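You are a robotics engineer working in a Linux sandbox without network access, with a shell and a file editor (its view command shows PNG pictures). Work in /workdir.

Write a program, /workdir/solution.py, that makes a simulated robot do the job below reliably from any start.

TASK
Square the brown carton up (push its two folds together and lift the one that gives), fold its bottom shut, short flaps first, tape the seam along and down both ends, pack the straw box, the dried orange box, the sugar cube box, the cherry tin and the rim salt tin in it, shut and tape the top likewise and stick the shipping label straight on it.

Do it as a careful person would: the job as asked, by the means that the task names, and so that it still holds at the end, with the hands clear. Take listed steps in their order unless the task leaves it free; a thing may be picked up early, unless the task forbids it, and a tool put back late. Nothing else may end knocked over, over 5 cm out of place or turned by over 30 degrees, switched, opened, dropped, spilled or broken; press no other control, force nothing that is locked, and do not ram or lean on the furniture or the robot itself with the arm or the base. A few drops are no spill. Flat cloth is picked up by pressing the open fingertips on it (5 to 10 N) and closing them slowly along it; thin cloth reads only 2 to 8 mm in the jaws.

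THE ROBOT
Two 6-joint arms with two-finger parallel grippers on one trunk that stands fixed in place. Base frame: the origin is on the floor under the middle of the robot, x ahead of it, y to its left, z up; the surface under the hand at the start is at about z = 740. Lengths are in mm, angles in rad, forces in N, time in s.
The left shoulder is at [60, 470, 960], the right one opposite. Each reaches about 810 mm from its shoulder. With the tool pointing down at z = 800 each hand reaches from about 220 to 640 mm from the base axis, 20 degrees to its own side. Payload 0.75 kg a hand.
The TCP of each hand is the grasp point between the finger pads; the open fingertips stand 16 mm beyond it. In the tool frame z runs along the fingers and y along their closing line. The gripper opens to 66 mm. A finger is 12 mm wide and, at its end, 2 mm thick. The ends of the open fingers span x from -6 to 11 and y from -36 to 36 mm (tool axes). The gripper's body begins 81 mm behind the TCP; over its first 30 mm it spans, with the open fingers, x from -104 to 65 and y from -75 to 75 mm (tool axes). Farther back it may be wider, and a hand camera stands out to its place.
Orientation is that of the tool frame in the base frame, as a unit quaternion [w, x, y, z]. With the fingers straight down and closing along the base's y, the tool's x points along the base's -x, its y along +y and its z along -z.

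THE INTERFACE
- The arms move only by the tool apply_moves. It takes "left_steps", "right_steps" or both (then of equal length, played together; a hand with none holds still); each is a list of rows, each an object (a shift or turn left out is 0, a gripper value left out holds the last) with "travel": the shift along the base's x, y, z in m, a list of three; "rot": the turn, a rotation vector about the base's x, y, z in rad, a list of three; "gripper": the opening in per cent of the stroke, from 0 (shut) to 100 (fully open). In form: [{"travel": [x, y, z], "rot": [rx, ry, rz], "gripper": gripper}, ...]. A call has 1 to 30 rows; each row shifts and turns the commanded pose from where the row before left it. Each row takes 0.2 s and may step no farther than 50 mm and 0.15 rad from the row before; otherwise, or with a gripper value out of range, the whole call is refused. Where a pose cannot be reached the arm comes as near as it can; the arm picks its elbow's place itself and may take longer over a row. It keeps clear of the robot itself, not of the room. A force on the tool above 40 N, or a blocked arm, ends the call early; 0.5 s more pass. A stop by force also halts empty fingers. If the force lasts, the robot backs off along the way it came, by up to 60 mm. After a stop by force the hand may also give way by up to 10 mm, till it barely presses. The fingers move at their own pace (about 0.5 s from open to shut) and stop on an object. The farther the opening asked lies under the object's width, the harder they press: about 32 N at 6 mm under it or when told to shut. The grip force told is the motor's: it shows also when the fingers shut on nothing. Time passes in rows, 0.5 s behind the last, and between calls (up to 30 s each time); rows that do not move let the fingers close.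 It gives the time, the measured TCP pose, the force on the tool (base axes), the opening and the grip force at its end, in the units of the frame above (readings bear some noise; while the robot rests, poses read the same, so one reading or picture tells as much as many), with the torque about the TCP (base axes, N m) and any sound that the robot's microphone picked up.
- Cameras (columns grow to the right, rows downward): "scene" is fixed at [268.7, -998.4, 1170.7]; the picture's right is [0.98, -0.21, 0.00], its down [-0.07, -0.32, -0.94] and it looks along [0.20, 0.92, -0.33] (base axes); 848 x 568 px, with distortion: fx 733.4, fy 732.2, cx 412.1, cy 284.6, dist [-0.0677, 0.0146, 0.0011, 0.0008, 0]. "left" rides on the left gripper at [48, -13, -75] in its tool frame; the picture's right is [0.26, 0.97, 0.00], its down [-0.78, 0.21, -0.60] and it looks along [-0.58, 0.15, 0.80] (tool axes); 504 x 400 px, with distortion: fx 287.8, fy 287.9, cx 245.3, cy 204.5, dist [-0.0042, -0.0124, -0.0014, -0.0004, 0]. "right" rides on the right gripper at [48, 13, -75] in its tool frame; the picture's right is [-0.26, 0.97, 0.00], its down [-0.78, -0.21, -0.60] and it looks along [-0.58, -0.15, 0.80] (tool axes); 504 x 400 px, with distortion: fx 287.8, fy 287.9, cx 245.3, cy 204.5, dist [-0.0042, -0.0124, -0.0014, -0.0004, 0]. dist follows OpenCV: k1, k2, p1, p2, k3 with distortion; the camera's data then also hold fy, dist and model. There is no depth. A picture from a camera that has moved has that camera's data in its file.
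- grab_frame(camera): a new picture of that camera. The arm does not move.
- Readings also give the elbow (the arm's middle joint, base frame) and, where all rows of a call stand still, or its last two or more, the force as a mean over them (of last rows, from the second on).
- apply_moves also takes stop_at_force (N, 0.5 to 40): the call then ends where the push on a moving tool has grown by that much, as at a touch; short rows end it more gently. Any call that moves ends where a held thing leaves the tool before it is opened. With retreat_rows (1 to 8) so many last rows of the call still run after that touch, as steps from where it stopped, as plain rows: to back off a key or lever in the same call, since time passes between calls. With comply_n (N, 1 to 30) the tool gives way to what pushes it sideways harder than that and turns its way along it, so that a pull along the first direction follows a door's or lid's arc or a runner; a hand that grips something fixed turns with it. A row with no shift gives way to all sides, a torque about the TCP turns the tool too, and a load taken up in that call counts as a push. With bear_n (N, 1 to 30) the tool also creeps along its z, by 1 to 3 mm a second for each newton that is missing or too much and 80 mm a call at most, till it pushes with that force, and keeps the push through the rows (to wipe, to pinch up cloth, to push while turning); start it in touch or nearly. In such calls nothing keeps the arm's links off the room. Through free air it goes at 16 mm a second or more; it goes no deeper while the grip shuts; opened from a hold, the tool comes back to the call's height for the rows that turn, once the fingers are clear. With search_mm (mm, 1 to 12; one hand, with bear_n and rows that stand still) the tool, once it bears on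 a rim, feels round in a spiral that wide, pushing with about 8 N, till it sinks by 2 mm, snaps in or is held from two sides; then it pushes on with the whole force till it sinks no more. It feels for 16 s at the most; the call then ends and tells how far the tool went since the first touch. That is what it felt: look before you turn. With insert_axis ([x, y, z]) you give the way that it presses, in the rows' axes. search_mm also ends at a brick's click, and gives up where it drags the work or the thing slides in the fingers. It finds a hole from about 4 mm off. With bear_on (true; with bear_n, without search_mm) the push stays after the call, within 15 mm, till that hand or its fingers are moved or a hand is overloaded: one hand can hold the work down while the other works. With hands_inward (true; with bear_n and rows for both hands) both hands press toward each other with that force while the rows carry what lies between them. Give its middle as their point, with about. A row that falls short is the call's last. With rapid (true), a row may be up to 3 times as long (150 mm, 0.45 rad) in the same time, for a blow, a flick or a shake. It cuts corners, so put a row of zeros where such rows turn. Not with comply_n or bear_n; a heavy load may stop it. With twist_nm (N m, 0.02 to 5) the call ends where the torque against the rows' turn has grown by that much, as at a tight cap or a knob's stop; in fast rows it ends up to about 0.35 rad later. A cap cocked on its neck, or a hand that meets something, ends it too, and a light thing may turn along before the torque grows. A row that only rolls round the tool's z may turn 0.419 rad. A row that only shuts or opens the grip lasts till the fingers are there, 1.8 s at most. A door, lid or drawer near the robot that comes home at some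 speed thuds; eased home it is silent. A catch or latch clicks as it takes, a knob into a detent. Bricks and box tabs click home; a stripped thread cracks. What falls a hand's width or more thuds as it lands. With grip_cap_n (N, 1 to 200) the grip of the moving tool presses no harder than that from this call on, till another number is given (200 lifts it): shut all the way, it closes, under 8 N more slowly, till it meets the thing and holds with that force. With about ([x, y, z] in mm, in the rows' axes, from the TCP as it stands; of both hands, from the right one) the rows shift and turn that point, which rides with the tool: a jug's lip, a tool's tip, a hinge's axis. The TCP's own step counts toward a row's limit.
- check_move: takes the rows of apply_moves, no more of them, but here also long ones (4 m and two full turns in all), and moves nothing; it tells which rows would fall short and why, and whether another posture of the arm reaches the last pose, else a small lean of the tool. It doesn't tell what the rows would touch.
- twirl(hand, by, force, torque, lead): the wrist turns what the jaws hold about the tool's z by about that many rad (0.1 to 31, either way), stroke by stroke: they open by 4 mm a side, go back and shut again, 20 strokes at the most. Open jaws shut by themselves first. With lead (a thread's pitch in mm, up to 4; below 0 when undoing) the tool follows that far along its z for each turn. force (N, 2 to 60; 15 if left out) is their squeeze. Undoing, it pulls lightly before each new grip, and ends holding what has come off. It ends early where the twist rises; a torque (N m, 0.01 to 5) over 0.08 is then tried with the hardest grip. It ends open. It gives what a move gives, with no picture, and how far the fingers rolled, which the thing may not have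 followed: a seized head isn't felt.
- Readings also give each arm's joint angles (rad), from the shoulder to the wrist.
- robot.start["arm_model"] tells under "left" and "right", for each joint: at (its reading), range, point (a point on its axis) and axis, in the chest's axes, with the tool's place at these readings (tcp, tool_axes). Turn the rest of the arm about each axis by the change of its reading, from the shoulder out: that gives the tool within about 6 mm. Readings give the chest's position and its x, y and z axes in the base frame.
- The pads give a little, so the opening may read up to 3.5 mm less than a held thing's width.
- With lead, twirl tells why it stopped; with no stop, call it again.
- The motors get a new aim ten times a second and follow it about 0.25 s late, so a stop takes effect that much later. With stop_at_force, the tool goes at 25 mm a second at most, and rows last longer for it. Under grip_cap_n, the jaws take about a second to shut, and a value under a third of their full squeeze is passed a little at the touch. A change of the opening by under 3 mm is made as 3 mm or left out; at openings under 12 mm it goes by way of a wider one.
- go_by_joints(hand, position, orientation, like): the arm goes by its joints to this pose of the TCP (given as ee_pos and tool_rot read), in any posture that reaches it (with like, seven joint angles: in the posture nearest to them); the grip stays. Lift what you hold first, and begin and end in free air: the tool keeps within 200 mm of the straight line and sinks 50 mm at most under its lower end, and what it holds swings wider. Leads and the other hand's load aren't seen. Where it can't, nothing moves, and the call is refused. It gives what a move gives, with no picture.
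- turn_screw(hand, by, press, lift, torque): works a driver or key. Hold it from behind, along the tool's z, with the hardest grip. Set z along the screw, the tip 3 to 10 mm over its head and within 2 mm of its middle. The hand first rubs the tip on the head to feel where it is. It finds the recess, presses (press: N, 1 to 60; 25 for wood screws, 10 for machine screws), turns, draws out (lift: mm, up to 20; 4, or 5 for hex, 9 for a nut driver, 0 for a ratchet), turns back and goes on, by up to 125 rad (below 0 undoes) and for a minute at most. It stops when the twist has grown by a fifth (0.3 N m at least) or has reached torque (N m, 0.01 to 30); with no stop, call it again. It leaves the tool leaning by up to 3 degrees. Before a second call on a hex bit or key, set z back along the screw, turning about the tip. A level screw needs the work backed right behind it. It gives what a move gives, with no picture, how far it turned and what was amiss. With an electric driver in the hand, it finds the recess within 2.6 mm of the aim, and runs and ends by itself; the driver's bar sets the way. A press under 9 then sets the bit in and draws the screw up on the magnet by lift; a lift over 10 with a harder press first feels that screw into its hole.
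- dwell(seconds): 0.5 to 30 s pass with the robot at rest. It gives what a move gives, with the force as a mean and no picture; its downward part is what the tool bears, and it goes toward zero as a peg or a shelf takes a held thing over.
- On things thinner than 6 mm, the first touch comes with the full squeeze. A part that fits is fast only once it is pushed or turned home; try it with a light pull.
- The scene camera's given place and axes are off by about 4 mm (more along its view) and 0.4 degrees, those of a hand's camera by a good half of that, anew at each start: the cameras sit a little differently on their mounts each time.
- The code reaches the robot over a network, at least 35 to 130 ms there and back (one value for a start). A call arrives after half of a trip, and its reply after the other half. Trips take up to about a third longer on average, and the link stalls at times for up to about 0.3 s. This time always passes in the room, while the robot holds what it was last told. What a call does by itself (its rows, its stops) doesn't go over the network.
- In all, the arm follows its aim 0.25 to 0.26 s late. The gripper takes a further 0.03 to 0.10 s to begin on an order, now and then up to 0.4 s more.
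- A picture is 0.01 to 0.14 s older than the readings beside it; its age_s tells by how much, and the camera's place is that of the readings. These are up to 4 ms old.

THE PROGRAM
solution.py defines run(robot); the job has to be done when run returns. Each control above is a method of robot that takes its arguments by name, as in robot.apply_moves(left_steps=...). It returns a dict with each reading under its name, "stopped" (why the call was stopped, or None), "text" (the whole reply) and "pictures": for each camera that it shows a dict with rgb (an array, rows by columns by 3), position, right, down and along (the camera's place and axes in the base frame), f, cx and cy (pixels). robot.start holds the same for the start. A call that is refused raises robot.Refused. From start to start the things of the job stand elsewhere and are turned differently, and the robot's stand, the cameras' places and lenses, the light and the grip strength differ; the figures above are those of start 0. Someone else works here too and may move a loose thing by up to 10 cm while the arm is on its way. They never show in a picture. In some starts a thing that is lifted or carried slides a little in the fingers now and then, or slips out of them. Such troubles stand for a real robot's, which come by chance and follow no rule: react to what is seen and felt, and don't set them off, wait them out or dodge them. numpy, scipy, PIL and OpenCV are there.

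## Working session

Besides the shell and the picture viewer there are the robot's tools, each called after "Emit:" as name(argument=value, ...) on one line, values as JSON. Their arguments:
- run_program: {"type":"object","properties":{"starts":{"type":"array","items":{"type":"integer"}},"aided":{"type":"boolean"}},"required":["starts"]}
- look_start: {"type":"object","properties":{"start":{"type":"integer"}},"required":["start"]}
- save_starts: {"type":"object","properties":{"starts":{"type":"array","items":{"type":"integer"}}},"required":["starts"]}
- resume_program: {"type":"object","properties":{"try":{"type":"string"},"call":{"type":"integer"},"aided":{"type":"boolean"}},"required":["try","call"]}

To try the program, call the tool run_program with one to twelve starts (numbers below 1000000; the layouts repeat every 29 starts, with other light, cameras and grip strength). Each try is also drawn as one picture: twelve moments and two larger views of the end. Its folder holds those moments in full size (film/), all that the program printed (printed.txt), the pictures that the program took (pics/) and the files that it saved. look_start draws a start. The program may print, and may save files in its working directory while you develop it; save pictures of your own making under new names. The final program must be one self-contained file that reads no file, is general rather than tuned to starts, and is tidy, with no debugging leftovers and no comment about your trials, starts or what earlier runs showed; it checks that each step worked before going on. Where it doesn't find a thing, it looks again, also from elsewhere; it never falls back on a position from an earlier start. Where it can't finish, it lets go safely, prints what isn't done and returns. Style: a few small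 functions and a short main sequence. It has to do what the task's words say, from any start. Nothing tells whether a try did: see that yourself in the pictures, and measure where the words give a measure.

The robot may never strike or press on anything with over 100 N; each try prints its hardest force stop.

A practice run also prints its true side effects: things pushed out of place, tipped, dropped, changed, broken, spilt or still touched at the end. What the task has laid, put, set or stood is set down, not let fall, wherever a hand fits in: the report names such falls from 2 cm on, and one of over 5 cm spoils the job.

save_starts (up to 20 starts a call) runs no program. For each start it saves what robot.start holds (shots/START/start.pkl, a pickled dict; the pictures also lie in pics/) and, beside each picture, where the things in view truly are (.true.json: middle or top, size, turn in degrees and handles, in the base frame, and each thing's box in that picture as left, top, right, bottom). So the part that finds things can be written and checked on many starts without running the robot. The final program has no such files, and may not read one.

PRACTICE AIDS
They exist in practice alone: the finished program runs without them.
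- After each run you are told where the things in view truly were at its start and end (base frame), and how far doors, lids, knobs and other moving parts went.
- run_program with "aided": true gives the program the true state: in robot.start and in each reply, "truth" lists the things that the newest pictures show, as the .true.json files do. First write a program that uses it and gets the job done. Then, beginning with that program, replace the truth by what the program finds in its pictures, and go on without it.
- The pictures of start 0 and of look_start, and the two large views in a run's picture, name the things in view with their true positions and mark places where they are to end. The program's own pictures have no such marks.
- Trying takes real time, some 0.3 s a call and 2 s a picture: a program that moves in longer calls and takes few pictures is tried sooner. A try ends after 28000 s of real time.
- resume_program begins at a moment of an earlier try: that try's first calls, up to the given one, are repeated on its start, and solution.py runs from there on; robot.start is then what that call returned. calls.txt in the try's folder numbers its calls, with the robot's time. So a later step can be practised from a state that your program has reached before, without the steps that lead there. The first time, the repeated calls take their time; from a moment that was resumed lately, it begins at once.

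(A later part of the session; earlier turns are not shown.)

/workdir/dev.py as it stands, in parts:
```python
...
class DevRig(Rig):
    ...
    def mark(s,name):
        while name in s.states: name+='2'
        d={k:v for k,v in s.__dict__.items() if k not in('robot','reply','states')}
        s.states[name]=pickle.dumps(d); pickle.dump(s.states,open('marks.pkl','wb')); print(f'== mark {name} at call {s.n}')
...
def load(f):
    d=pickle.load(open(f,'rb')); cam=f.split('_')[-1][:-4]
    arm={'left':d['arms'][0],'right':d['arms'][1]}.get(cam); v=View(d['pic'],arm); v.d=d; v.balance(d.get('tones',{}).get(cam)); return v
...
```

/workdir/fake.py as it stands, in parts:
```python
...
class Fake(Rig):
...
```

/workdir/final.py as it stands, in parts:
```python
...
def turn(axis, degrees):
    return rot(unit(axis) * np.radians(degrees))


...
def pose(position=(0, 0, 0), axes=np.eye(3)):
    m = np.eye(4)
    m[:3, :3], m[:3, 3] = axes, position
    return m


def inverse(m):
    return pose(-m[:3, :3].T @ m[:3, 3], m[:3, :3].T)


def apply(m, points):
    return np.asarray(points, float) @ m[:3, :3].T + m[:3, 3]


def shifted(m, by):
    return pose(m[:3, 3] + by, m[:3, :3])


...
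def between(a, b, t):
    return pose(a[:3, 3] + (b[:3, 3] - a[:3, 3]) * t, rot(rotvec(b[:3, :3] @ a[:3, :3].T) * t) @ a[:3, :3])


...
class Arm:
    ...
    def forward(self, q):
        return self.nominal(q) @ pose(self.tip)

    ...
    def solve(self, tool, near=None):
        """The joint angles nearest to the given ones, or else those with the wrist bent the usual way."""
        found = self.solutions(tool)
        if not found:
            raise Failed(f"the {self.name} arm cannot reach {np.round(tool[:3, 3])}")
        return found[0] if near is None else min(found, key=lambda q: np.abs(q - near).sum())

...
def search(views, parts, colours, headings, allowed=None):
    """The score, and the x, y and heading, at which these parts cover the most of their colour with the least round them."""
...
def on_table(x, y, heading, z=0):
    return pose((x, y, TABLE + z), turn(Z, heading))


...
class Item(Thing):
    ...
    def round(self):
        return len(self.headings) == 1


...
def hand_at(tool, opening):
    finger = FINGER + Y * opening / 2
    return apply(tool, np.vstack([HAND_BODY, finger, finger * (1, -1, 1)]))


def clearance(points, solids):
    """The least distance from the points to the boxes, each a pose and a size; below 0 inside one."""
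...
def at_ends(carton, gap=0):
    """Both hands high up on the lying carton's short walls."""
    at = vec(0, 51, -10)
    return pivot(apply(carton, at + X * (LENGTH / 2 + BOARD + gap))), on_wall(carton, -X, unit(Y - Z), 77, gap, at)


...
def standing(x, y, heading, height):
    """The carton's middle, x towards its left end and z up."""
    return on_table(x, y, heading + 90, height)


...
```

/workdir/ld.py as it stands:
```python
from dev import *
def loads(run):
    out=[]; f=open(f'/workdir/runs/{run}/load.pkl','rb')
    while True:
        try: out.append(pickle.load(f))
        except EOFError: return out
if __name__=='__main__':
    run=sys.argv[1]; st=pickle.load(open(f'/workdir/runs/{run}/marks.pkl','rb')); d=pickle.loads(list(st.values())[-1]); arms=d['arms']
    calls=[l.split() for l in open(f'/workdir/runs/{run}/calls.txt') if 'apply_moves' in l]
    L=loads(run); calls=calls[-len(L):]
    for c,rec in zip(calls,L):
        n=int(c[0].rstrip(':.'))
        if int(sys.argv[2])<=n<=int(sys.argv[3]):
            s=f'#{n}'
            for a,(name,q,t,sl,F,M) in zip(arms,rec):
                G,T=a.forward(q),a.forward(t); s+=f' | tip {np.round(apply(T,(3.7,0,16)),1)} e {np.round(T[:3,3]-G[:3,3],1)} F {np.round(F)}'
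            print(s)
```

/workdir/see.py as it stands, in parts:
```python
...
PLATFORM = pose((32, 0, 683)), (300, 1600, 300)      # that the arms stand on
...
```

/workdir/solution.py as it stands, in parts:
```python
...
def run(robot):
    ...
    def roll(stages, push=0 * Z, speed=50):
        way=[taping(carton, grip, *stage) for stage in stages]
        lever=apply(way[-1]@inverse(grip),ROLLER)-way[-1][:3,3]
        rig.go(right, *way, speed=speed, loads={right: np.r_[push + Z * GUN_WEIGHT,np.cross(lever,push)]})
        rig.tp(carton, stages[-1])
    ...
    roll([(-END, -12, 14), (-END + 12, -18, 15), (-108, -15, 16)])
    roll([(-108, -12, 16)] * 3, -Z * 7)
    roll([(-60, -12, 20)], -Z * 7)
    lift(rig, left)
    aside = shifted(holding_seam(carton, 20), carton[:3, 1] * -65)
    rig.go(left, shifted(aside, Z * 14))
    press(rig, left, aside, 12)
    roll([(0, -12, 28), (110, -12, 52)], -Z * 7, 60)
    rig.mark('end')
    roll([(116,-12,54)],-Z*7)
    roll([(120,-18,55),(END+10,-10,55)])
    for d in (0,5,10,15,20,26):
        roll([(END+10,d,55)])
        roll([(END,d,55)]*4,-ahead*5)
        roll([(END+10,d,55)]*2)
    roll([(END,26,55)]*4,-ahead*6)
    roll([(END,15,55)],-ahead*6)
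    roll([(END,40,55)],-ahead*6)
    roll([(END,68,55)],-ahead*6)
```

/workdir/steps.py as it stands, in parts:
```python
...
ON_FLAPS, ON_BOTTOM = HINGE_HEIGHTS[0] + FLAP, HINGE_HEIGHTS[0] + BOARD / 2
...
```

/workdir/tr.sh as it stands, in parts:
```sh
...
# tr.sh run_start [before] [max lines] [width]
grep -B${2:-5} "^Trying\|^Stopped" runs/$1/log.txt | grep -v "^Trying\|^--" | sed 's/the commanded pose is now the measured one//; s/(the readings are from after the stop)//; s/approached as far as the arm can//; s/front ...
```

```bash
cd /workdir; python3 - <<'E'
s=open('solution.py').read()
s=s[:s.index("    rig.mark('end')")]+'''    roll([(116,-12,54)],-Z*7)
    for a in (20,40,60,80,90):
        roll([(END-12+12*sin(a),3*sin(a)-12*cos(a),55)],-6*(Z*cos(a)+ahead*sin(a)))
    for d in (8,13,18,24,40,60):
        roll([(END,d,55)],-ahead*6)
    roll([(END + 10, 60, 46), (END + 22, 58, 40), (END + 20, -35, 38)], speed=100)
'''
open('solution.py','w').write(s)
E
```

```text
(no output)
```

Emit:
resume_program(try="094_start41", call=232, aided=true)

```text
start 41: the program ran to its end; ended at 492 s after 28 calls; force stops 0; side effects: kit carton back bottom is still touched; kit gun is still touched; picture: runs/096_start41/film.png
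truly, at the start (base frame, mm): brown carton middle [483.0, -50.0, 742.0], turned -105.0 degrees; straw box middle [305.0, 193.0, 753.0], turned -84.0 degrees; brown carton inside top [440.0, -39.0, 828.0], turned -105.0 degrees; dried orange box middle [647.0, 265.0, 757.0], turned 161.0 degrees; sugar cube box middle [479.0, 191.0, 755.0], turned 87.0 degrees; cherry tin middle [422.0, 322.0, 760.0], turned 55.0 degrees; rim salt tin middle [537.0, 365.0, 754.0], turned -148.0 degrees; shipping label middle [386.0, -570.0, 815.0], turned -115.0 degrees; brown carton back bottom flap middle [349.0, -190.0, 752.0], turned to 0.0 degrees (shut 90.0, open 0.0); brown carton front bottom flap middle [392.0, -26.0, 742.0], turned to 0.0 degrees (shut 90.0, open 0.0); brown carton left bottom flap middle [405.0, 7.0, 749.0], turned to 0.0 degrees (shut 90.0, open 0.0); brown carton right bottom flap middle [344.0, -225.0, 745.0], turned to -0.0 degrees (shut 90.0, open 0.0); brown carton back wall middle [440.0, -214.0, 752.0], turned to 178.0 degrees (shut 90.0, open 0.0); brown carton left wall middle [492.0, -16.0, 749.0], turned to 2.0 degrees (shut 90.0, open 0.0); brown carton back top flap middle [531.0, -238.0, 752.0], turned to 0.0 degrees (shut 90.0, open 0.0); brown carton front top flap middle [574.0, -74.0, 742.0], turned to 0.0 degrees (shut 90.0, open 0.0)
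truly, at the end (base frame, mm): brown carton middle [360.0, -143.0, 876.0], turned -33.0 degrees; straw box middle [363.0, 260.0, 753.0], turned 119.0 degrees; brown carton inside top [407.0, -70.0, 921.0], turned -33.0 degrees; dried orange box middle [647.0, 265.0, 757.0], turned 161.0 degrees; sugar cube box middle [479.0, 191.0, 755.0], turned 87.0 degrees; cherry tin middle [422.0, 322.0, 760.0], turned 55.0 degrees; rim salt tin middle [537.0, 365.0, 754.0], turned -148.0 degrees; brown carton back bottom flap middle [433.0, -35.0, 927.0], turned to 90.3 degrees (shut 90.0, open 0.0); brown carton back wall middle [456.0, 1.0, 876.0], turned to 91.3 degrees (shut 90.0, open 0.0); red tape gun middle [232.0, 45.0, 1111.0], turned -40.0 degrees; brown carton left bottom flap middle [341.0, -29.0, 923.0], turned to 90.0 degrees (shut 90.0, open 0.0); brown carton front bottom flap middle [383.0, -107.0, 927.0], turned to 90.2 degrees (shut 90.0, open 0.0); brown carton left wall middle [306.0, -5.0, 876.0], turned to 88.7 degrees (shut 90.0, open 0.0); brown carton back top flap middle [457.0, 2.0, 783.0], turned to -0.8 degrees (shut 90.0, open 0.0); brown carton left top flap middle [306.0, -5.0, 786.0], turned to -0.0 degrees (shut 90.0, open 0.0); leaflet middle [767.0, -53.0, 873.0], turned -90.0 degrees
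truly, parts that move: brown carton back bottom flap turns from 90 (shut) to 0 (open) degrees: 0 at the start, 0 to 90.3 on the way, 90.3 at the end; brown carton front bottom flap turns from 90 (shut) to 0 (open) degrees: 0 at the start, 0 to 90.3 on the way, 90.2 at the end; brown carton left bottom flap turns from 90 (shut) to 0 (open) degrees: 0 at the start, 0 to 90 on the way, 90 at the end; brown carton right bottom flap turns from 90 (shut) to 0 (open) degrees: -0 at the start, -0 to 90 on the way, 90 at the end; brown carton back wall turns from 90 (shut) to 0 (open) degrees: 178 at the start, 91.3 to 178 on the way, 91.3 at the end; brown carton left wall turns from 90 (shut) to 0 (open) degrees: 2 at the start, 2 to 88.7 on the way, 88.7 at the end; brown carton back top flap turns from 90 (shut) to 0 (open) degrees: 0 at the start, -0.8 to 0.5 on the way, -0.8 at the end; brown carton front top flap turns from 90 (shut) to 0 (open) degrees: 0 at the start, 0 to 0 on the way, 0 at the end
0 lB=90 lw=88.7 rB=90
#236 to [-136   55   10] beta 43 roller -139 56 across -1 psi 10 F -6 -1 e [-1. -1. -2.] #236  =
#237 to [-136   55   10] beta 42 roller -139 58 across -1 psi 11 F -9 -2 e [ 3. -2. -2.] #237  =
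  #238 >> ['heard: rip']
#238 to [-136    8   12] beta 43 roller -138 12 across -2 psi 13 F -7 -11 e [ 4. -2. -3.] #238  =
#239 to [-108  -15   16] beta 44 roller -111 -14 across -5 psi 16 F -4 1 e [ 2. -1. -1.] #239  =
  #240 >> ['heard: rip']
#240 to [-108  -12   16] beta 44 roller -111 -11 across -4 psi 16 F -3 8 e [1. 0. 0.] #240  =
  #241 >> ['heard: rip']
#241 to [-60 -12  20] beta 44 roller -68 -11 across -4 psi 21 F -2 4 e [ 0. -0. -1.] #241  =
  #247 >> ['heard: rip, rip, rip, rip, rip']
#247 to [110 -12  52] beta 43 roller 106 -10 across 0 psi 51 F -8 -2 e [ 0.  0. -2.] #247  front [352.0, -136.0, 876.0] -34.0 90 in [400.0, -63.0, 921.0] -34.0 kB=90 fB=90 lB=90 lw=88.7 rB=90
#248 to [116 -12  54] beta 43 roller 110 -11 across -1 psi 54 F -10 -1 e [ 1. -0. -3.] #248  front [351.0, -136.0, 876.0] -34.0 90 in [400.0, -63.0, 921.0] -34.0 kB=90 fB=90 lB=90 lw=88.7 rB=90
#249 to [128 -10  55] beta 43 roller 121 -9 across 3 psi 55 F -4 -3 e [-0.  0. -3.] #249  front [352.0, -136.0, 876.0] -34.0 90 in [400.0, -63.0, 921.0] -34.0 kB=90 fB=90 lB=90 lw=88.7 rB=90
#250 to [131  -7  55] beta 43 roller 125 -4 across 2 psi 54 F -5 -2 e [-2.  0. -2.] #250  =
#251 to [134  -3  55] beta 42 roller 126 -4 across 3 psi 54 F -7 -5 e [-4. -1.  0.] #251  =
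#252 to [135   1  55] beta 43 roller 124 -6 across -1 psi 55 F 3 0 e [-6. -1.  5.] #252  =
#253 to [136   3  55] beta 43 roller 126 -4 across 1 psi 55 F 6 2 e [-3. -0.  5.] #253  =
#254 to [136   8  55] beta 42 roller 126 -3 across 1 psi 55 F 7 4 e [-3.  0.  8.] #254  front [352.0, -135.0, 876.0] -34.0 90 in [400.0, -63.0, 921.0] -34.0 kB=90 fB=90 lB=90 lw=88.7 rB=90
#255 to [136  13  55] beta 42 roller 126 -4 across 0 psi 56 F 9 6 e [-0.  1. 12.] #255  =
#256 to [136  18  55] beta 42 roller 125 -4 across -0 psi 57 F 11 8 e [ 0.  1. 16.] #256  =
#257 to [136  24  55] beta 42 roller 126 -4 across -1 psi 57 F 8 10 e [ 2.  1. 21.] #257  =
#258 to [136  40  55] beta 40 roller 126 -4 across -1 psi 59 F 13 15 e [ 6.  0. 30.] #258  =
#259 to [136  60  55] beta 39 roller 124 51 across 13 psi 56 F 3 -0 e [-4. -1.  4.] #259  front [360.0, -143.0, 876.0] -33.0 90 in [407.0, -70.0, 921.0] -33.0 kB=90 fB=90 lB=90 lw=88.7 rB=90
#260 to [156 -35  38] beta 38 roller 153 -38 across 13 psi 37 F 1 -9 e [-0. -1.  2.] #260  =
```

```bash
cd /workdir; grep -n -B3 -A3 "left the tool\|leaves the tool\|thud\|no longer\|slipped\|lost" runs/094_start{31,48}/log.txt | sed 's/runs.094_start//; s/log.txt//' | cut -c1-215 | head -70; grep -l "left the tool\|thud\|slipped" runs/*/log.txt runs/*/printed.txt
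```

```text
31/-99-  #262 >> ['heard: snap']
31/-100-rips 8 True
31/-101-#266 back gun [535.0, -314.0, 948.0] 4.0 59 801.0 grip at [-55.8 -16.3 -15.2] beta 46.5 w 21.9 F 31.2 e [-0. -0.  8.] [ 0.04  1.74 -2.89] 
31/:102:  #267 >> ['stopped in row 4 (right hand): the held thing left the tool; the commanded pose is now the measured one']
31/:103:Trying again, as a move was cut short (stopped in row 4 (right hand): the held thing left the tool; the commanded pose is now the measured one).
31/-104-#272 back gun [535.0, -314.0, 948.0] 4.0 59 801.0 grip at [-62.3 -17.2 -13.3] beta 47.2 w 0.0 F 24.3 e [-2. -2. 15.] [ 0.04  1.74 -2.9 ] STALE
31/-105-#273 nose down gun [395.0, -386.0, 769.0] 21.0 0 740.0 grip at [112.7  13.3  98.3] beta 13.3 w 0.0 F 24.2 e [ 3.  1. 10.] [-0.09  0.76 -2.81] 
31/-106-#275 lying gun [368.0, -412.0, 769.0] 21.0 0 740.0 grip at [114.9  38.4   1.1] beta 12.3 w 0.0 F 23.6 e [-1.  0.  1.] [-0.13  0.46 -2.73] 
--
31/-194-#484 cherry seen true [532.0, 462.0, 760.0] 172.0 tilt 0  est [537.5 457.6  -2.6] score 0.79 m 0.91
31/-195-#490 cherry seen true [532.0, 462.0, 760.0] 172.0 tilt 0  est [537.7 457.4   1. ] score 0.78 m 1.00
31/-196-#495 cherry gripped true [532.0, 461.0, 760.0] 172.0 tilt 0  w 50.8 e [ 3.  -0.5  1.2] F [-5. -1.  4.] held [540.8 456.9 761.2]
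31/:197:  #497 >> ['stopped in row 4 (left hand): the held thing left the tool; the commanded pose is now the measured one']
31/:198:Trying again, as a move was cut short (stopped in row 4 (left hand): the held thing left the tool; the commanded pose is now the measured one).
31/-199-#507 located [418.2  30.3 792.8] 83.8 sq 87.6 [0 0 0 0] m 0.93 | #507  =
31/-200-  inside cherry tin 0.002
31/-201-  inside cherry tin 0.0
--
48/-142-  inside dried orange box 0.076
48/-143-#347 sugar  seen true [540.0, 179.0, 755.0] -90.0 tilt 0  est [539.9 178.7 -90.2] score 0.90 m 0.88
48/-144-#353 sugar  gripped true [537.0, 179.0, 755.0] -90.0 tilt 0  w 45.5 e [-1.4 -0.9 -1.2] F [ 2. -0.  6.] held [538.5 177.8 753.8]
48/:145:  #355 >> ['stopped in row 5 (left hand): the held thing left the tool; the commanded pose is now the measured one']
48/:146:Trying again, as a move was cut short (stopped in row 5 (left hand): the held thing left the tool; the commanded pose is now the measured one).
48/-147-#365 located [389.7  11.8 792.8] 84.6 sq 88.4 [0 0 0 0] m 0.93 | #365  =
48/-148-  inside sugar cube box 0.0
48/-149-  inside sugar cube box 0.0
runs/094_start31/log.txt
runs/094_start46/log.txt
runs/094_start48/log.txt
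runs/013_start0/printed.txt
runs/032_start0/printed.txt
runs/068_start0/printed.txt
runs/085_start19/printed.txt
runs/094_start31/printed.txt
runs/094_start48/printed.txt
```

```bash
cd /workdir; cat > t26.py <<'E'
import pickle,sys,numpy as np
np.set_printoptions(precision=2,suppress=True,linewidth=200)
r,a,b,arm=sys.argv[1],int(sys.argv[2]),int(sys.argv[3]),int(sys.argv[4])
calls=[l.split() for l in open(f'runs/{r}/calls.txt') if l.split()[0].isdigit()]
f=open(f'runs/{r}/load.pkl','rb')
for c in calls:
    if c[3]=='apply_moves':
        d=pickle.load(f)
        if a<=int(c[0])<=b: print(c[0],'q',d[arm][1],'err deg',np.degrees(d[arm][2]-d[arm][1]),d[arm][4])
    if int(c[0])>b: break
E
python3 t26.py 094_start34 190 200 0; grep -n -B4 -A3 "can't take" runs/094_start51/log.txt | cut -c1-200 | head -20; grep -c "can't take" runs/09[1-4]*/log.txt | grep -v ":0"
```

```text
190 q [ 0.58  0.54  1.18  0.55  1.1  -1.11] err deg [ 0.1  -0.07 -0.4  -0.22  0.3  -0.08] [ 2.4 -0.8  3.4]
191 q [ 0.58  0.54  1.18  0.55  1.1  -1.11] err deg [-0.12 -0.07  0.01 -0.05  0.02 -0.25] [ 2.5 -1.9  4.6]
192 q [ 0.58  0.54  1.18  0.55  1.1  -1.11] err deg [-0.01  0.16  0.18  0.06 -0.21  0.32] [-4.1  2.6  0.4]
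193 q [ 0.58  0.54  1.18  0.55  1.1  -1.11] err deg [ 0.1   0.16 -0.22  0.35  0.02 -0.08] [-0.5  0.9 -5. ]
194 q [ 0.58  0.54  1.18  0.55  1.1  -1.11] err deg [ 0.1   0.16 -0.8   0.35  0.42 -0.25] [-2.5  0.8 -0.1]
195 q [ 1.09  0.18  1.74 -0.47  0.74  0.84] err deg [-0.11 -0.35 -0.05 -0.48 -0.16 -0.14] [-2.8 11.   0.5]
196 q [ 1.09  0.18  1.74 -0.47  0.74  0.84] err deg [ 0.01 -0.23 -0.16 -0.48  0.01 -0.03] [-2.8  8.7  4.5]
197 q [ 1.09  0.18  1.74 -0.47  0.74  0.84] err deg [ 0.01 -0.23 -0.22 -0.31 -0.11 -0.03] [ 2.6 -1.7 13. ]
198 q [ 1.09  0.18  1.74 -0.47  0.74  0.84] err deg [ 0.01 -0.23 -0.22 -0.31 -0.11  0.03] [ 2.4 -1.5 16.6]
199 q [ 1.09  0.18  1.74 -0.47  0.74  0.84] err deg [ 0.01 -0.23 -0.22 -0.37 -0.16  0.26] [ 3.5 -4.8  2.4]
200 q [ 1.09  0.17  1.74 -0.48  0.74  0.84] err deg [ 0.   -0.    0.    0.    0.06  0.  ] [-1.3  4.5 -1.1]
174-== mark short2 at call 452
175-#455 located [411.7 -28.2 792.8] 3.5 sq 87.6 [ 0 78  0 78] m 0.78 | #455  =
176-#461 pinched 2.3 front [328.0, -39.0, 793.0] 93.0 90 in [414.0, -34.0, 748.0] 93.0 fB=90 lB=90 lT=77 lw=87.7 rT=77 rw=87.7
177-#465 swivelled front [372.0, -148.0, 792.0] 148.0 90 in [418.0, -74.0, 748.0] 148.0 fB=90 lB=90 lT=77 lw=87.7 rT=77 rw=87.7
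178:  #466 >> ["right hand out of reach, approached as far as the arm can: row 1 (row 1: the arm can't take that pose from this posture; short by 0.0 mm and 0.052 rad)"]
179-Trying again, as a move was cut short (out of reach).
180-Trying again, as the carton was not found where it should be.
181-Stopped, as the carton was not found where it should be. Not done: shutting and taping the top; sticking the label on.
runs/094_start34/log.txt:1
runs/094_start51/log.txt:1
```

```bash
cd /workdir; cat > t27.py <<'E'
from fake import *
from job import *
g=Fake(17); L,R=g.arms
for name,(x,y,h),short in (('46',(418.6,-9.2,-23.3),(410,-10,3)),('41',(489,-37,-17),(410,-30,3)),('34',(374,63,14),(410,-10,3))):
    start=pose((x,y,828.4),turn(Z,h)@LYING); end=standing(*short,ON_FLAPS) @ pose(axes=turn(Z, -90) @ turn(Y, 90) @ LYING)
    print(name)
    q={L:None,R:None}
    for sh in np.linspace(0,1,11):
        at=between(start,end,sh); at=shifted(at,Z*(TABLE+180-at[2,3])); H=at_ends(at)
        for a,t in zip((L,R),H): q[a]=a.solve(t,q[a])
        if round(sh*10)<6: print(round(sh,1),q[L],q[R],'z.Z',round(H[0][2,2],2),round(H[1][2,2],2),'plat',round(clearance(hand_at(H[1],66),[PLATFORM])))
E
python3 t27.py; python3 t26.py 094_start46 224 231 1;  python3 t26.py 094_start46 224 231 0; python3 - <<'E'
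import cv2,glob
print(sorted(glob.glob('/workdir/runs/094_start46/film/*')))
E
```

```text
46
0.0 [ 0.37  0.45  1.75  1.57  1.12 -2.16] [ 0.72  0.11  2.46  2.77  0.87 -0.6 ] z.Z -0.26 -0.16 plat 117
0.1 [ 0.36  0.47  1.74  1.57  1.13 -2.16] [ 0.64  0.08  2.41  2.53  0.78 -0.28] z.Z -0.26 -0.21 plat 135
0.2 [ 0.36  0.48  1.74  1.57  1.13 -2.17] [0.56 0.09 2.33 2.27 0.76 0.06] z.Z -0.26 -0.26 plat 154
0.3 [ 0.36  0.49  1.73  1.57  1.13 -2.18] [0.5  0.12 2.25 2.03 0.79 0.38] z.Z -0.26 -0.29 plat 173
0.4 [ 0.36  0.5   1.73  1.58  1.13 -2.19] [0.44 0.17 2.16 1.84 0.85 0.65] z.Z -0.26 -0.31 plat 190
0.5 [ 0.36  0.51  1.74  1.58  1.13 -2.2 ] [0.39 0.24 2.07 1.71 0.94 0.88] z.Z -0.26 -0.32 plat 204
41
0.0 [ 0.37  0.63  1.44  1.5   1.13 -2.  ] [ 0.4   0.25  2.22  2.22  0.95 -0.27] z.Z -0.26 -0.16 plat 188
0.1 [ 0.37  0.62  1.46  1.51  1.12 -2.01] [ 0.37  0.24  2.17  2.06  0.92 -0.  ] z.Z -0.26 -0.21 plat 201
0.2 [ 0.37  0.61  1.48  1.52  1.12 -2.03] [0.34 0.25 2.11 1.9  0.92 0.27] z.Z -0.26 -0.24 plat 209
0.3 [ 0.38  0.61  1.51  1.53  1.12 -2.05] [0.32 0.28 2.04 1.77 0.96 0.52] z.Z -0.26 -0.27 plat 219
0.4 [ 0.38  0.6   1.53  1.54  1.12 -2.08] [0.29 0.31 1.97 1.66 1.01 0.74] z.Z -0.26 -0.29 plat 230
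0.5 [ 0.38  0.59  1.57  1.55  1.11 -2.1 ] [0.27 0.36 1.9  1.58 1.08 0.93] z.Z -0.26 -0.29 plat 239
34
0.0 [ 0.29  0.1   2.33  1.61  1.19 -2.4 ] [0.51 0.46 1.85 1.74 1.15 0.03] z.Z -0.26 -0.16 plat 193
0.1 [ 0.29  0.13  2.27  1.6   1.18 -2.37] [0.48 0.48 1.82 1.7  1.17 0.21] z.Z -0.26 -0.17 plat 202
0.2 [ 0.3   0.16  2.21  1.6   1.18 -2.34] [0.45 0.5  1.79 1.66 1.19 0.39] z.Z -0.26 -0.18 plat 211
0.3 [ 0.3   0.2   2.16  1.59  1.18 -2.32] [0.43 0.52 1.76 1.63 1.22 0.57] z.Z -0.26 -0.18 plat 215
0.4 [ 0.31  0.25  2.1   1.59  1.17 -2.31] [0.41 0.54 1.72 1.6  1.24 0.74] z.Z -0.26 -0.18 plat 221
0.5 [ 0.31  0.29  2.04  1.59  1.17 -2.3 ] [0.38 0.57 1.69 1.57 1.27 0.9 ] z.Z -0.26 -0.19 plat 227
224 q [ 0.7   0.47  2.47  2.83  1.22 -0.74] err deg [-0.12  0.06 -0.11 -0.15 -0.06  0.01] [-2.1 -1.9 -6.6]
225 q [ 0.72  0.48  2.44  2.84  1.2  -0.73] err deg [-0.08 -0.11  0.01 -0.06  0.41  0.17] [-5.5 -8.4  7.3]
226 q [ 0.72  0.48  2.44  2.84  1.2  -0.73] err deg [ 0.32 -0.11 -0.39  0.17  0.01  0.34] [-13.6 -20.1   7.2]
227 q [ 0.72  0.12  2.45  2.78  0.87 -0.6 ] err deg [ 0.32  0.19 -0.19 -0.15  0.22  0.21] [ -6.5 -11.7  -8.9]
228 q [0.37 0.24 2.08 1.7  0.95 0.87] err deg [ 1.27 -0.11 -0.31  0.27 -0.22  0.25] [-6.9 -1.2  1.8]
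229 q [0.25 0.68 1.62 1.47 1.44 1.65] err deg [ 1.75  0.13 -0.5   0.34  0.08  0.09] [-10.   -1.9   2.8]
230 q [0.25 0.78 1.61 1.48 1.43 1.56] err deg [ 1.75 -0.31 -0.29  0.67 -0.01 -0.11] [-6.2 -2.6  3.9]
231 q [0.25 0.78 1.61 1.48 1.43 1.56] err deg [-0.03  0.21 -0.64  0.16 -0.01 -0.11] [-9.2 -0.6  2.9]
224 q [ 0.34  0.66  1.76  1.65  1.15 -2.4 ] err deg [ 0.05 -0.06 -0.33  0.1   0.04 -0.1 ] [-5.4  2.2  1.8]
225 q [ 0.37  0.66  1.77  1.67  1.13 -2.4 ] err deg [-0.31  0.01 -0.47 -0.18  0.22  0.07] [-0.4  3.4  0. ]
226 q [ 0.37  0.66  1.77  1.67  1.13 -2.4 ] err deg [-0.31  0.12 -0.59  0.28 -0.07  0.07] [12.5 13.  -1.8]
227 q [ 0.37  0.46  1.75  1.57  1.12 -2.15] err deg [-0.2   0.33 -0.03  0.02 -0.09  0.06] [ 6.1 11.5 -6.8]
228 q [ 0.38  0.52  1.71  1.59  1.12 -2.19] err deg [ 1.86 -0.09 -0.72  0.37  0.35  0.18] [-5.2  3.5  2.4]
229 q [ 0.4   0.54  1.76  1.64  1.1  -2.27] err deg [ 1.59  0.04 -0.52  0.27  0.26  0.07] [2.5 0.3 2.7]
230 q [ 0.4   0.65  1.76  1.69  1.11 -2.39] err deg [ 1.59 -0.19 -0.29  0.26  0.23  0.53] [-4.1  1.7  3.3]
231 q [ 0.4   0.65  1.76  1.69  1.11 -2.39] err deg [ 0.33  0.09 -0.29  0.09  0.46  0.25] [ 0.6 -0.2  3.4]
['/workdir/runs/094_start46/film/00_0s.png', '/workdir/runs/094_start46/film/01_29s.png', '/workdir/runs/094_start46/film/02_59s.png', '/workdir/runs/094_start46/film/03_85s.png', '/workdir/runs/094_start46/film/04_114s.png', '/workdir/runs/094_start46/film/05_146s.png', '/workdir/runs/094_start46/film/06_189s.png', '/workdir/runs/094_start46/film/07_238s.png', '/workdir/runs/094_start46/film/08_296s.png', '/workdir/runs/094_start46/film/09_366s.png', '/workdir/runs/094_start46/film/10_460s.png', '/workdir/runs/094_start46/film/11_523s.png']
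```

```bash
cd /workdir; sed -n '/== mark cleared/,/== mark square/p' runs/094_start52/log.txt | sed 's/the commanded pose is now the measured one//; s/(the readings are from after the stop)//; s/front \[/[/; s/\.0\([],]\)/\1/g; s/in \[[^]]*\] [-0-9.]*//' | grep -v "^Trying" | cut -c1-150 | head -48; cat ld2.py
```

```text
== mark cleared at call 72
#75 located [432.  -29.1 747.3] 10.4 sq 2.5 [] m 0.85 | #75  [419, 48, 742] -80.0 0  lw=2.0
#84 down -1.1000000000000005 [419, 53, 742] -80.0 0  lw=2.0
#87 25 [424, 57, 759] -80.0 8  lw=2.0
#88 35 [424, 60, 769] -80.0 13  lw=2.0
#88  l p[382 190 758] e[ 5.   1.4 -2.6] er[-0.3 -0.2  0.3] F[ 5 11 -8] w0.0 q[0.6 0.5 2.1 0.8 0.3 1.6]
#88  r p[ 474 -194  862] e[ 10.7 -12.7   4.6] er[-0.9 -1.9  0.4] F[ 14 -14   2] w66.0 q[ 0.5  0.4  1.7  0.5  0.7 -2.6]
apart 14.859138294438887
  #90 >> ['stopped in row 12 (right hand): the arm was blocked (hand on something outside); ']
#100 located [450.4   5.7 747.1] 14.1 sq 2.3 [] m 0.87 | #100  [433, 81, 742] -77.0 0  lw=2.0
#109 down -1.1000000000000005 [432, 87, 742] -77.0 0  lw=2.0
#112 25 [437, 91, 759] -77.0 8  lw=2.1
#113 35 [436, 94, 769] -76.0 13  lw=2.1
#113  l p[370 217 758] e[ 3.3  0.6 -2.1] er[ 0.1 -0.3 -0.3] F[ 5  8 -8] w0.0 q[0.6 0.5 2.2 0.9 0.3 1.5]
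#113  r p[ 487 -160  862] e[ 10.1 -12.    4.1] er[-0.6 -2.   0.6] F[ 16 -12   1] w66.0 q[ 0.5  0.5  1.6  0.5  0.8 -2.5]
apart 13.878022681735965
  #115 >> ['stopped in row 6 (left hand): the force on the tool passed its limit at 40 N ; ']
#125 located [463.9  36.1 746.9] 16.6 sq 2.2 [] m 0.88 | #125  [443, 110, 742] -74.0 0  lw=2.0
#135 down -1.1000000000000005 [442, 116, 742] -74.0 0  lw=2.0
#138 25 [447, 119, 760] -74.0 8  lw=2.1
#139 35 [446, 123, 770] -74.0 13  lw=2.1
#139  l p[402 252 758] e[ 2.7  0.8 -2.7] er[ 0.4  0.1 -0.1] F[ 2 11 -9] w0.0 q[0.4 0.5 2.1 0.9 0.3 1.5]
#139  r p[ 537 -119  865] e[ 11.1 -11.2   7.1] er[-0.5 -1.8  0.5] F[18 -7  3] w66.0 q[ 0.5  0.7  1.2  0.4  1.  -2.5]
apart 13.917634497489455
  #141 >> ['stopped in row 4 (left hand): the force on the tool passed its limit at 40 N ; ']
#151 located [475.2  41.5 746.7] 17.3 sq 2.1 [] m 0.85 | #151  [453, 115, 742] -73.0 0  lw=2.0
#161 down -1.1000000000000005 [452, 120, 742] -73.0 0  lw=2.0
#164 25 [457, 121, 743] -73.0 1  lw=27.8
#165 35 [457, 120, 744] -74.0 1  lw=38.5
#165  l p[413 253 760] e[ 4.4 -2.6 -0.4] er[-0.2 -0.4 -0.2] F[ 6  4 -8] w0.0 q[0.4 0.5 2.1 0.9 0.4 1.5]
#165  r p[541 -98 868] e[ 1.3  3.  10.2] er[ 0.4 -1.4  0.9] F[18  1  3] w66.0 q[ 0.5  0.8  1.1  0.4  1.  -2.4]
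apart -6.223131160300579
#167 85 [491, -4, 745] -73.0 1  lw=85.7
#167  r p[ 540 -110  934] e[ 4.1 -4.4  2.9] er[-0.1 -0.3 -0.2] F[ 0 -1 -5] w66.0 q[ 0.5  0.7  1.   0.4  1.1 -2.5]
#169 back [492, -7, 742] -73.0 0  lw=40.4
#174 located [511.7 -72.  782.3] 17.2 sq 27.1 [] m 0.84 | #174  [491, -7, 742] -73.0 0  lw=27.1
#180 85 [492, -5, 742] -74.0 0  lw=85.9
#180  r p[ 537 -108  925] e[ 0.9 -3.8  0.8] er[-0.  -0.1 -0.2] F[-13 -10   0] w66.0 q[ 0.5  0.7  1.1  0.4  1.1 -2.5]
#183 105 [492, 3, 742] -75.0 1  lw=103.9
#185 135 [493, -4, 742] -77.0 0  fT=1 lw=135.0
#185  r p[502   3 871] e[1.6 2.4 9. ] er[ 0.5 -0.7  0.3] F[-11 -15   4] w66.0 q[ 0.9  0.8  1.  -0.3  0.9 -1.8]
#192 located [489.3   8.4 828.5] 13.1 sq 93.1 [] m 0.8 | #192  [493, -4, 742] -78.0 0  lw=93.3 rw=93.3
== mark square at call 192
from ld import *
import re
from job import *
def tips(run):
    st=pickle.load(open(f'/workdir/runs/{run}/marks.pkl','rb')); d=pickle.loads(list(st.values())[-1]); arms=d['arms']
    calls=[l.split() for l in open(f'/workdir/runs/{run}/calls.txt') if 'apply_moves' in l]
    L=loads(run); calls=calls[-len(L):]; R={int(c[0]):r for c,r in zip(calls,L)}
    last=None
    for l in open(f'/workdir/runs/{run}/printed.txt'):
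        m=re.match(r'#(\d+) located \[(.*?)\] (\S+) sq (\S+)',l)
        if m: c=np.array(m[2].split(),float); F=on_table(c[0],c[1],float(m[3])+0); print('located',m[2],m[3])
        m=re.match(r'#(\d+) (touch|pressed|10|25) (.*)',l) or re.match(r'  #(\d+) (>>) (.*)',l)
        if m and int(m[1]) in R:
            s=f'  {m[1]} {m[2][:5]:5}'
            for a,(name,q,t,sl,Fo,M) in zip(arms,R[int(m[1])]):
                T=a.forward(t); G=a.forward(q); pt=(8.6,0,16) if a.side>0 else (-1.2,33,16)
                p=apply(inverse(F)@T,pt)-(0,205*a.side,0); e=(T[:3,3]-G[:3,3])@F[:3,:3]
                s+=f' | {np.round(p,1)} F {np.round(Fo@F[:3,:3]).astype(int)}'
            w=re.search(r'lw=\S+',m[3]); print(s,w[0] if w else '')
for r in sys.argv[1:]: print(r); tips(r)
```

```bash
cd /workdir; sed -n '88,93p;113,118p' runs/094_start52/calls.txt | cut -c1-100; python3 t26.py 094_start52 87 92 1;  python3 t26.py 094_start52 112 117 0; cat > t28.py <<'E'
# fingertips at the squaring attempts, in the true carton's frame
from fake import *
from job import *
import re,glob
for r in sorted(glob.glob(f'runs/{sys.argv[1]}_start*')):
    d=pickle.loads(list(pickle.load(open(r+'/marks.pkl','rb')).values())[-1]); arms=d['arms']
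    calls=[l.split() for l in open(r+'/calls.txt') if 'apply_moves' in l]; f=open(r+'/load.pkl','rb'); R={}
    for c in calls:
        try: R[int(c[0])]=pickle.load(f)
        except EOFError: break
    L=open(r+'/log.txt').read().split('\n')
    for i,l in enumerate(L):
        m=re.match(r'#(\d+) located \[(.*?)\] (\S+) sq (\S+)',l)
        if m: c=np.array(m[2].split(),float); F=on_table(c[0],c[1],float(m[3]))
        m=re.match(r'#(\d+) down (-?[\d.]+) ',l)
        if m:
            n=int(m[1]); s=f'{r[-2:]} {float(m[2]):5.1f}'
            for k in(n,n+1,n+2):
                for a,(name,q,t,sl,Fo,M) in zip(arms,R.get(k,[])):
                    T=a.forward(t); pt=(8.6,0,16) if a.side>0 else (-1.2,33,16); p=apply(inverse(F)@T,pt)-(0,205*a.side,0); Fo=Fo@F[:3,:3]
                    s+=f' |{p[1]:5.1f}{p[2]:5.1f} F{Fo[1]:4.0f}{Fo[2]:4.0f}'
            w=re.search(r'lw=(\S+)',L[i+1]+' lw=?'); print(s,w[1])
E
python3 t28.py 094
```

```text
88 153.2 s apply_moves
89 154.8 s apply_moves
90 157.7 s apply_moves
91 158.4 s apply_moves
92 161.4 s apply_moves
93 162.2 s apply_moves
113 192.7 s apply_moves
114 193.9 s apply_moves
115 195.7 s apply_moves
116 196.6 s apply_moves
117 199.6 s apply_moves
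118 200.4 s apply_moves
87 q [ 0.46  0.51  1.72  0.55  0.72 -2.5 ] err deg [-0.89 -0.08 -0.37 -1.43  0.09 -0.98] [ 13.8 -12.7  -1.6]
88 q [ 0.48  0.45  1.73  0.59  0.71 -2.51] err deg [-1.54 -0.49 -0.35 -1.49 -0.03 -1.23] [ 14.5 -14.    1.7]
89 q [ 0.51  0.41  1.74  0.62  0.7  -2.5 ] err deg [-2.81 -0.47 -0.14 -1.67 -0.1  -1.31] [ 13.9 -13.2   2.8]
90 q [ 0.71  0.45  1.47  0.4   0.81 -2.24] err deg [-12.57  -3.06   6.44   2.23  -2.33  -6.48] [7.2 2.9 1.5]
91 q [ 0.49  0.4   1.58  0.44  0.77 -2.35] err deg [-0.11  0.    0.    0.06  0.   -0.06] [5.8 3.1 2. ]
92 q [ 0.49  0.4   1.58  0.44  0.77 -2.35] err deg [-0.11 -0.    0.23  0.17  0.   -0.06] [ 5.1  2.4 -0.4]
112 q [0.55 0.46 2.17 0.97 0.35 1.47] err deg [-0.21  0.32 -0.7  -0.97  0.12  0.55] [ 1.7 12.  -7.6]
113 q [0.55 0.46 2.17 0.97 0.35 1.48] err deg [-0.32  0.59 -0.54 -0.01 -0.02 -0.67] [ 5.   8.1 -8.1]
114 q [0.56 0.46 2.15 0.93 0.36 1.53] err deg [-1.1   0.24  0.62  0.24 -0.15 -0.97] [-6.7 15.   2.2]
115 q [0.58 0.5  2.12 1.21 0.36 1.28] err deg [ -1.96  -1.21   1.24 -12.9    0.29  10.97] [ 1.  -0.1  2.6]
116 q [0.55 0.48 2.14 0.98 0.36 1.47] err deg [ 0.29 -0.11 -0.06 -1.49  0.11  1.72] [-2.8 -1.6  1.6]
117 q [ 0.55 -0.03  1.85  0.35  1.04  2.24] err deg [ 0.11  0.08  0.46 -0.48 -0.02  0.35] [-0.1  0.1 -5.3]
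29  -4.5 |  4.0  7.3 F   4  10 |  2.1  8.9 F  -7   4 |  5.1  7.0 F  20   8 |  3.8  9.3 F -20   6 |  4.7  7.5 F  20   7 |  5.1 29.1 F -17  -4 22.0
31  -4.5 |  3.4  5.9 F   4  13 |  4.3  6.7 F  -7   3 |  2.7  6.5 F  18   6 |  5.0  6.7 F -18   3 |  3.7  5.5 F  18   7 |  5.9 26.5 F -17  -5 22.9
34   0.6 |  3.4  6.3 F   6  10 |  3.3  7.5 F  -5   2 |  2.4  6.4 F  17   8 |  4.0  7.7 F -19   4 |  2.5  6.3 F  21  10 |  5.7 31.0 F -16  -5 23.4
35  -2.8 |  2.5  7.2 F   7   9 |  3.3  6.3 F  -4   4 |  1.3  7.3 F  23   6 |  3.3  5.6 F -17   5 |  0.9  7.3 F  23   7 |  3.6 25.4 F -18  -7 2.0
35  -1.1 |  2.2  7.7 F   8   8 |  3.4  5.8 F  -4   4 |  1.3  7.9 F  23   4 |  3.1  5.5 F -19   7 |  1.1  7.2 F  21   3 |  3.4 26.9 F -19  -6 24.1
38  -2.8 |  4.2  5.6 F   3   7 |  2.2  8.0 F -13   5 |  4.2  6.2 F  15   7 |  4.0  9.3 F -19   3 |  4.4  5.7 F  14   7 |  5.3 29.2 F -19  -5 23.9
41  -6.2 |  6.4  4.5 F   7   9 |  1.9  7.2 F -10   6 |  7.7  3.9 F  18   8 |  3.2  7.0 F -22   3 |  7.3  4.2 F  17   8 |  4.9 27.1 F -21  -6 22.5
45  -2.8 |  3.6  6.1 F   5  10 |  3.1  6.5 F  -9   5 |  3.5  6.1 F  20   8 |  4.6  7.8 F -22   4 |  3.5  6.1 F  19   9 |  4.7 25.3 F -19  -8 2.0
45  -2.8 |  3.5  6.0 F   4   8 |  3.6  6.5 F  -8   5 |  4.2  5.4 F  24   8 |  3.5  6.2 F -24   4 |  3.9  5.8 F  22   9 |  4.6 24.9 F -22  -7 2.0
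45  -4.5 |  3.1  5.9 F   5  10 |  2.8  6.9 F  -9   4 |  3.7  5.9 F  24   8 |  4.5  7.8 F -26   3 |  3.7  5.8 F  24  11 |  5.2 25.5 F -25  -6 22.4
46  -4.5 |  7.0  6.8 F   1   9 |  5.7  6.7 F  -8   3 |  6.9  7.0 F  15   8 |  7.6  8.1 F -26   3 |  6.9  6.5 F  14  10 |  8.1 25.9 F -19  -8 2.0
46   0.6 |  4.9  6.2 F   2   7 |  3.8  6.5 F -12   5 |  5.7  6.5 F  19   6 |  6.2  7.7 F -29   2 |  6.7  6.0 F  17   6 |  6.9 24.3 F -22  -9 2.1
46  -1.1 |  4.1  7.0 F   2   7 |  3.7  7.1 F -11   5 |  6.7  6.7 F  21   8 |  7.0  8.8 F -34   4 |  6.7  6.7 F  20   9 |  8.3 26.0 F -22  -6 21.9
48  -2.8 |  3.2  7.2 F   7   9 |  4.0  7.2 F  -7   5 |  3.0  7.1 F  23   7 |  5.1  7.6 F -21   5 |  2.7  7.6 F  23   7 |  5.4 26.7 F -19  -6 22.1
51  -1.1 |  3.3  6.5 F   6   9 |  3.3  9.3 F  -8   6 |  3.3  7.0 F  22   7 |  4.9  9.1 F -23   5 |  4.0  6.5 F  22   6 |  6.5 29.9 F -21  -5 21.9
52  -1.1 |  2.7  7.1 F   9  11 |  5.2  7.3 F  -4   3 |  2.1  6.9 F  20   6 |  6.1  6.4 F -16   1 |  2.2  6.3 F  21   6 |  6.3 27.6 F -18  -6 2.0
52  -1.1 |  2.4  6.9 F   9  14 |  4.4  7.1 F  -3   4 |  0.5  7.5 F  21   6 |  5.2  7.1 F -21   2 |  0.4  7.1 F  19   6 |  4.9 27.7 F -19  -5 2.1
52  -1.1 |  2.7  6.6 F   9  15 |  4.6  6.4 F  -4   4 |  1.0  7.7 F  24   6 |  5.0  6.8 F -22   3 |  0.9  7.2 F  24   6 |  5.9 28.2 F -21  -6 2.1
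52  -1.1 |  2.0  7.2 F   5   9 |  4.5  7.6 F  -5   3 |  0.8  6.8 F  23   6 |  4.2  7.8 F -25   2 |  0.5  7.0 F  22   6 |  5.2 30.1 F -22  -4 27.8
56  -4.5 |  3.4  5.6 F   6  10 |  3.9  6.2 F  -9   4 |  3.0  5.9 F  18   8 |  4.7  6.4 F -23   4 |  3.4  5.9 F  19  10 |  5.3 26.0 F -20  -7 2.1
56  -2.8 |  3.6  5.4 F   6   9 |  2.7  6.5 F  -8   5 |  3.1  6.1 F  20   6 |  4.1  7.4 F -24   3 |  3.3  5.9 F  21   6 |  5.5 26.5 F -21  -6 23.0
```

```bash
cd /workdir; for s in 31 35; do echo == $s; grep -n ">> \[\"\|>> \['stopped\|^Trying\|^Stopped\|== mark" runs/094_start$s/log.txt | sed 's/the commanded pose is now the measured one//; s/(the readings are from after the stop)//; s/approached as far as the arm can//; s/Trying again, as a move was cut short.*/T/' | cut -c1-170 | tail -n +6 | head -42; done; sed -n 106,114p runs/094_start31/log.txt | cut -c1-220
```

```text
== 31
60:== mark swivelled at call 176
73:== mark long at call 217
81:== mark gun at call 240
102:  #267 >> ['stopped in row 4 (right hand): the held thing left the tool; ']
103:T
109:T
123:== mark long2 at call 329
131:== mark gun2 at call 354
156:== mark taped at call 389
169:== mark flipped at call 402
171:== mark upright at call 409
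197:  #497 >> ['stopped in row 4 (left hand): the held thing left the tool; ']
198:T
219:== mark filled at call 565
229:== mark short2 at call 591
235:== mark swivelled2 at call 604
248:== mark long22 at call 642
256:== mark gun22 at call 662
283:== mark taped2 at call 699
308:Stopped, as the shipping label lies askew. Not done: sticking the label on.
== 35
62:== mark short at call 193
68:== mark swivelled at call 208
81:== mark long at call 242
89:== mark gun at call 265
114:== mark taped at call 300
127:== mark flipped at call 313
129:== mark upright at call 320
165:== mark filled at call 418
175:== mark short2 at call 441
181:== mark swivelled2 at call 459
194:== mark long2 at call 493
202:== mark gun2 at call 515
230:== mark taped2 at call 549
238:Trying again, as the shipping label is not where it should be.
246:Trying again, as the shipping label is not where it should be.
256:Stopped, as a move was cut short (stopped in row 1 (right hand): the arm was blocked (hand on something outside); ). Not done: sticking the label on.
#275 lying gun [368.0, -412.0, 769.0] 21.0 0 740.0 grip at [114.9  38.4   1.1] beta 12.3 w 0.0 F 23.6 e [-1.  0.  1.] [-0.13  0.46 -2.73] 
#277 let go gun [359.0, -424.0, 769.0] 18.0 0 740.0 grip at [121.4  55.1 142.6] beta 12.0 w 45.8 F 0.1 e [-5.  1. -0.] [-0.08  0.87 -2.8 ] 
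  #280 >> ['left hand out of reach, approached as far as the arm can: row 18 (row 18: the arm is stretched; short by 4.0 mm and 0.035 rad)']
Trying again, as a move was cut short (out of reach).
#290 located [428.1 -83.4 877. ] 58.8 sq 91.5 [90 90 90 90] m 0.76 | #290  front [383.0, -152.0, 876.0] -30.0 90 in [426.0, -77.0, 921.0] -30.0 kB=90 fB=90 fT=2 lB=90 lw=87.7 rB=90 rw=87.7
#291 above =
#296 wedged front [383.0, -152.0, 876.0] -30.0 90 in [426.0, -77.0, 921.0] -30.0 kB=90 fB=90 lB=90 lw=87.7 rB=90 rw=87.7
#300 drag =
#302 first shut front [383.0, -152.0, 876.0] -30.0 90 in [426.0, -77.0, 921.0] -30.0 kB=90 fB=90 fT=2 lB=90 lw=87.7 rB=90
```

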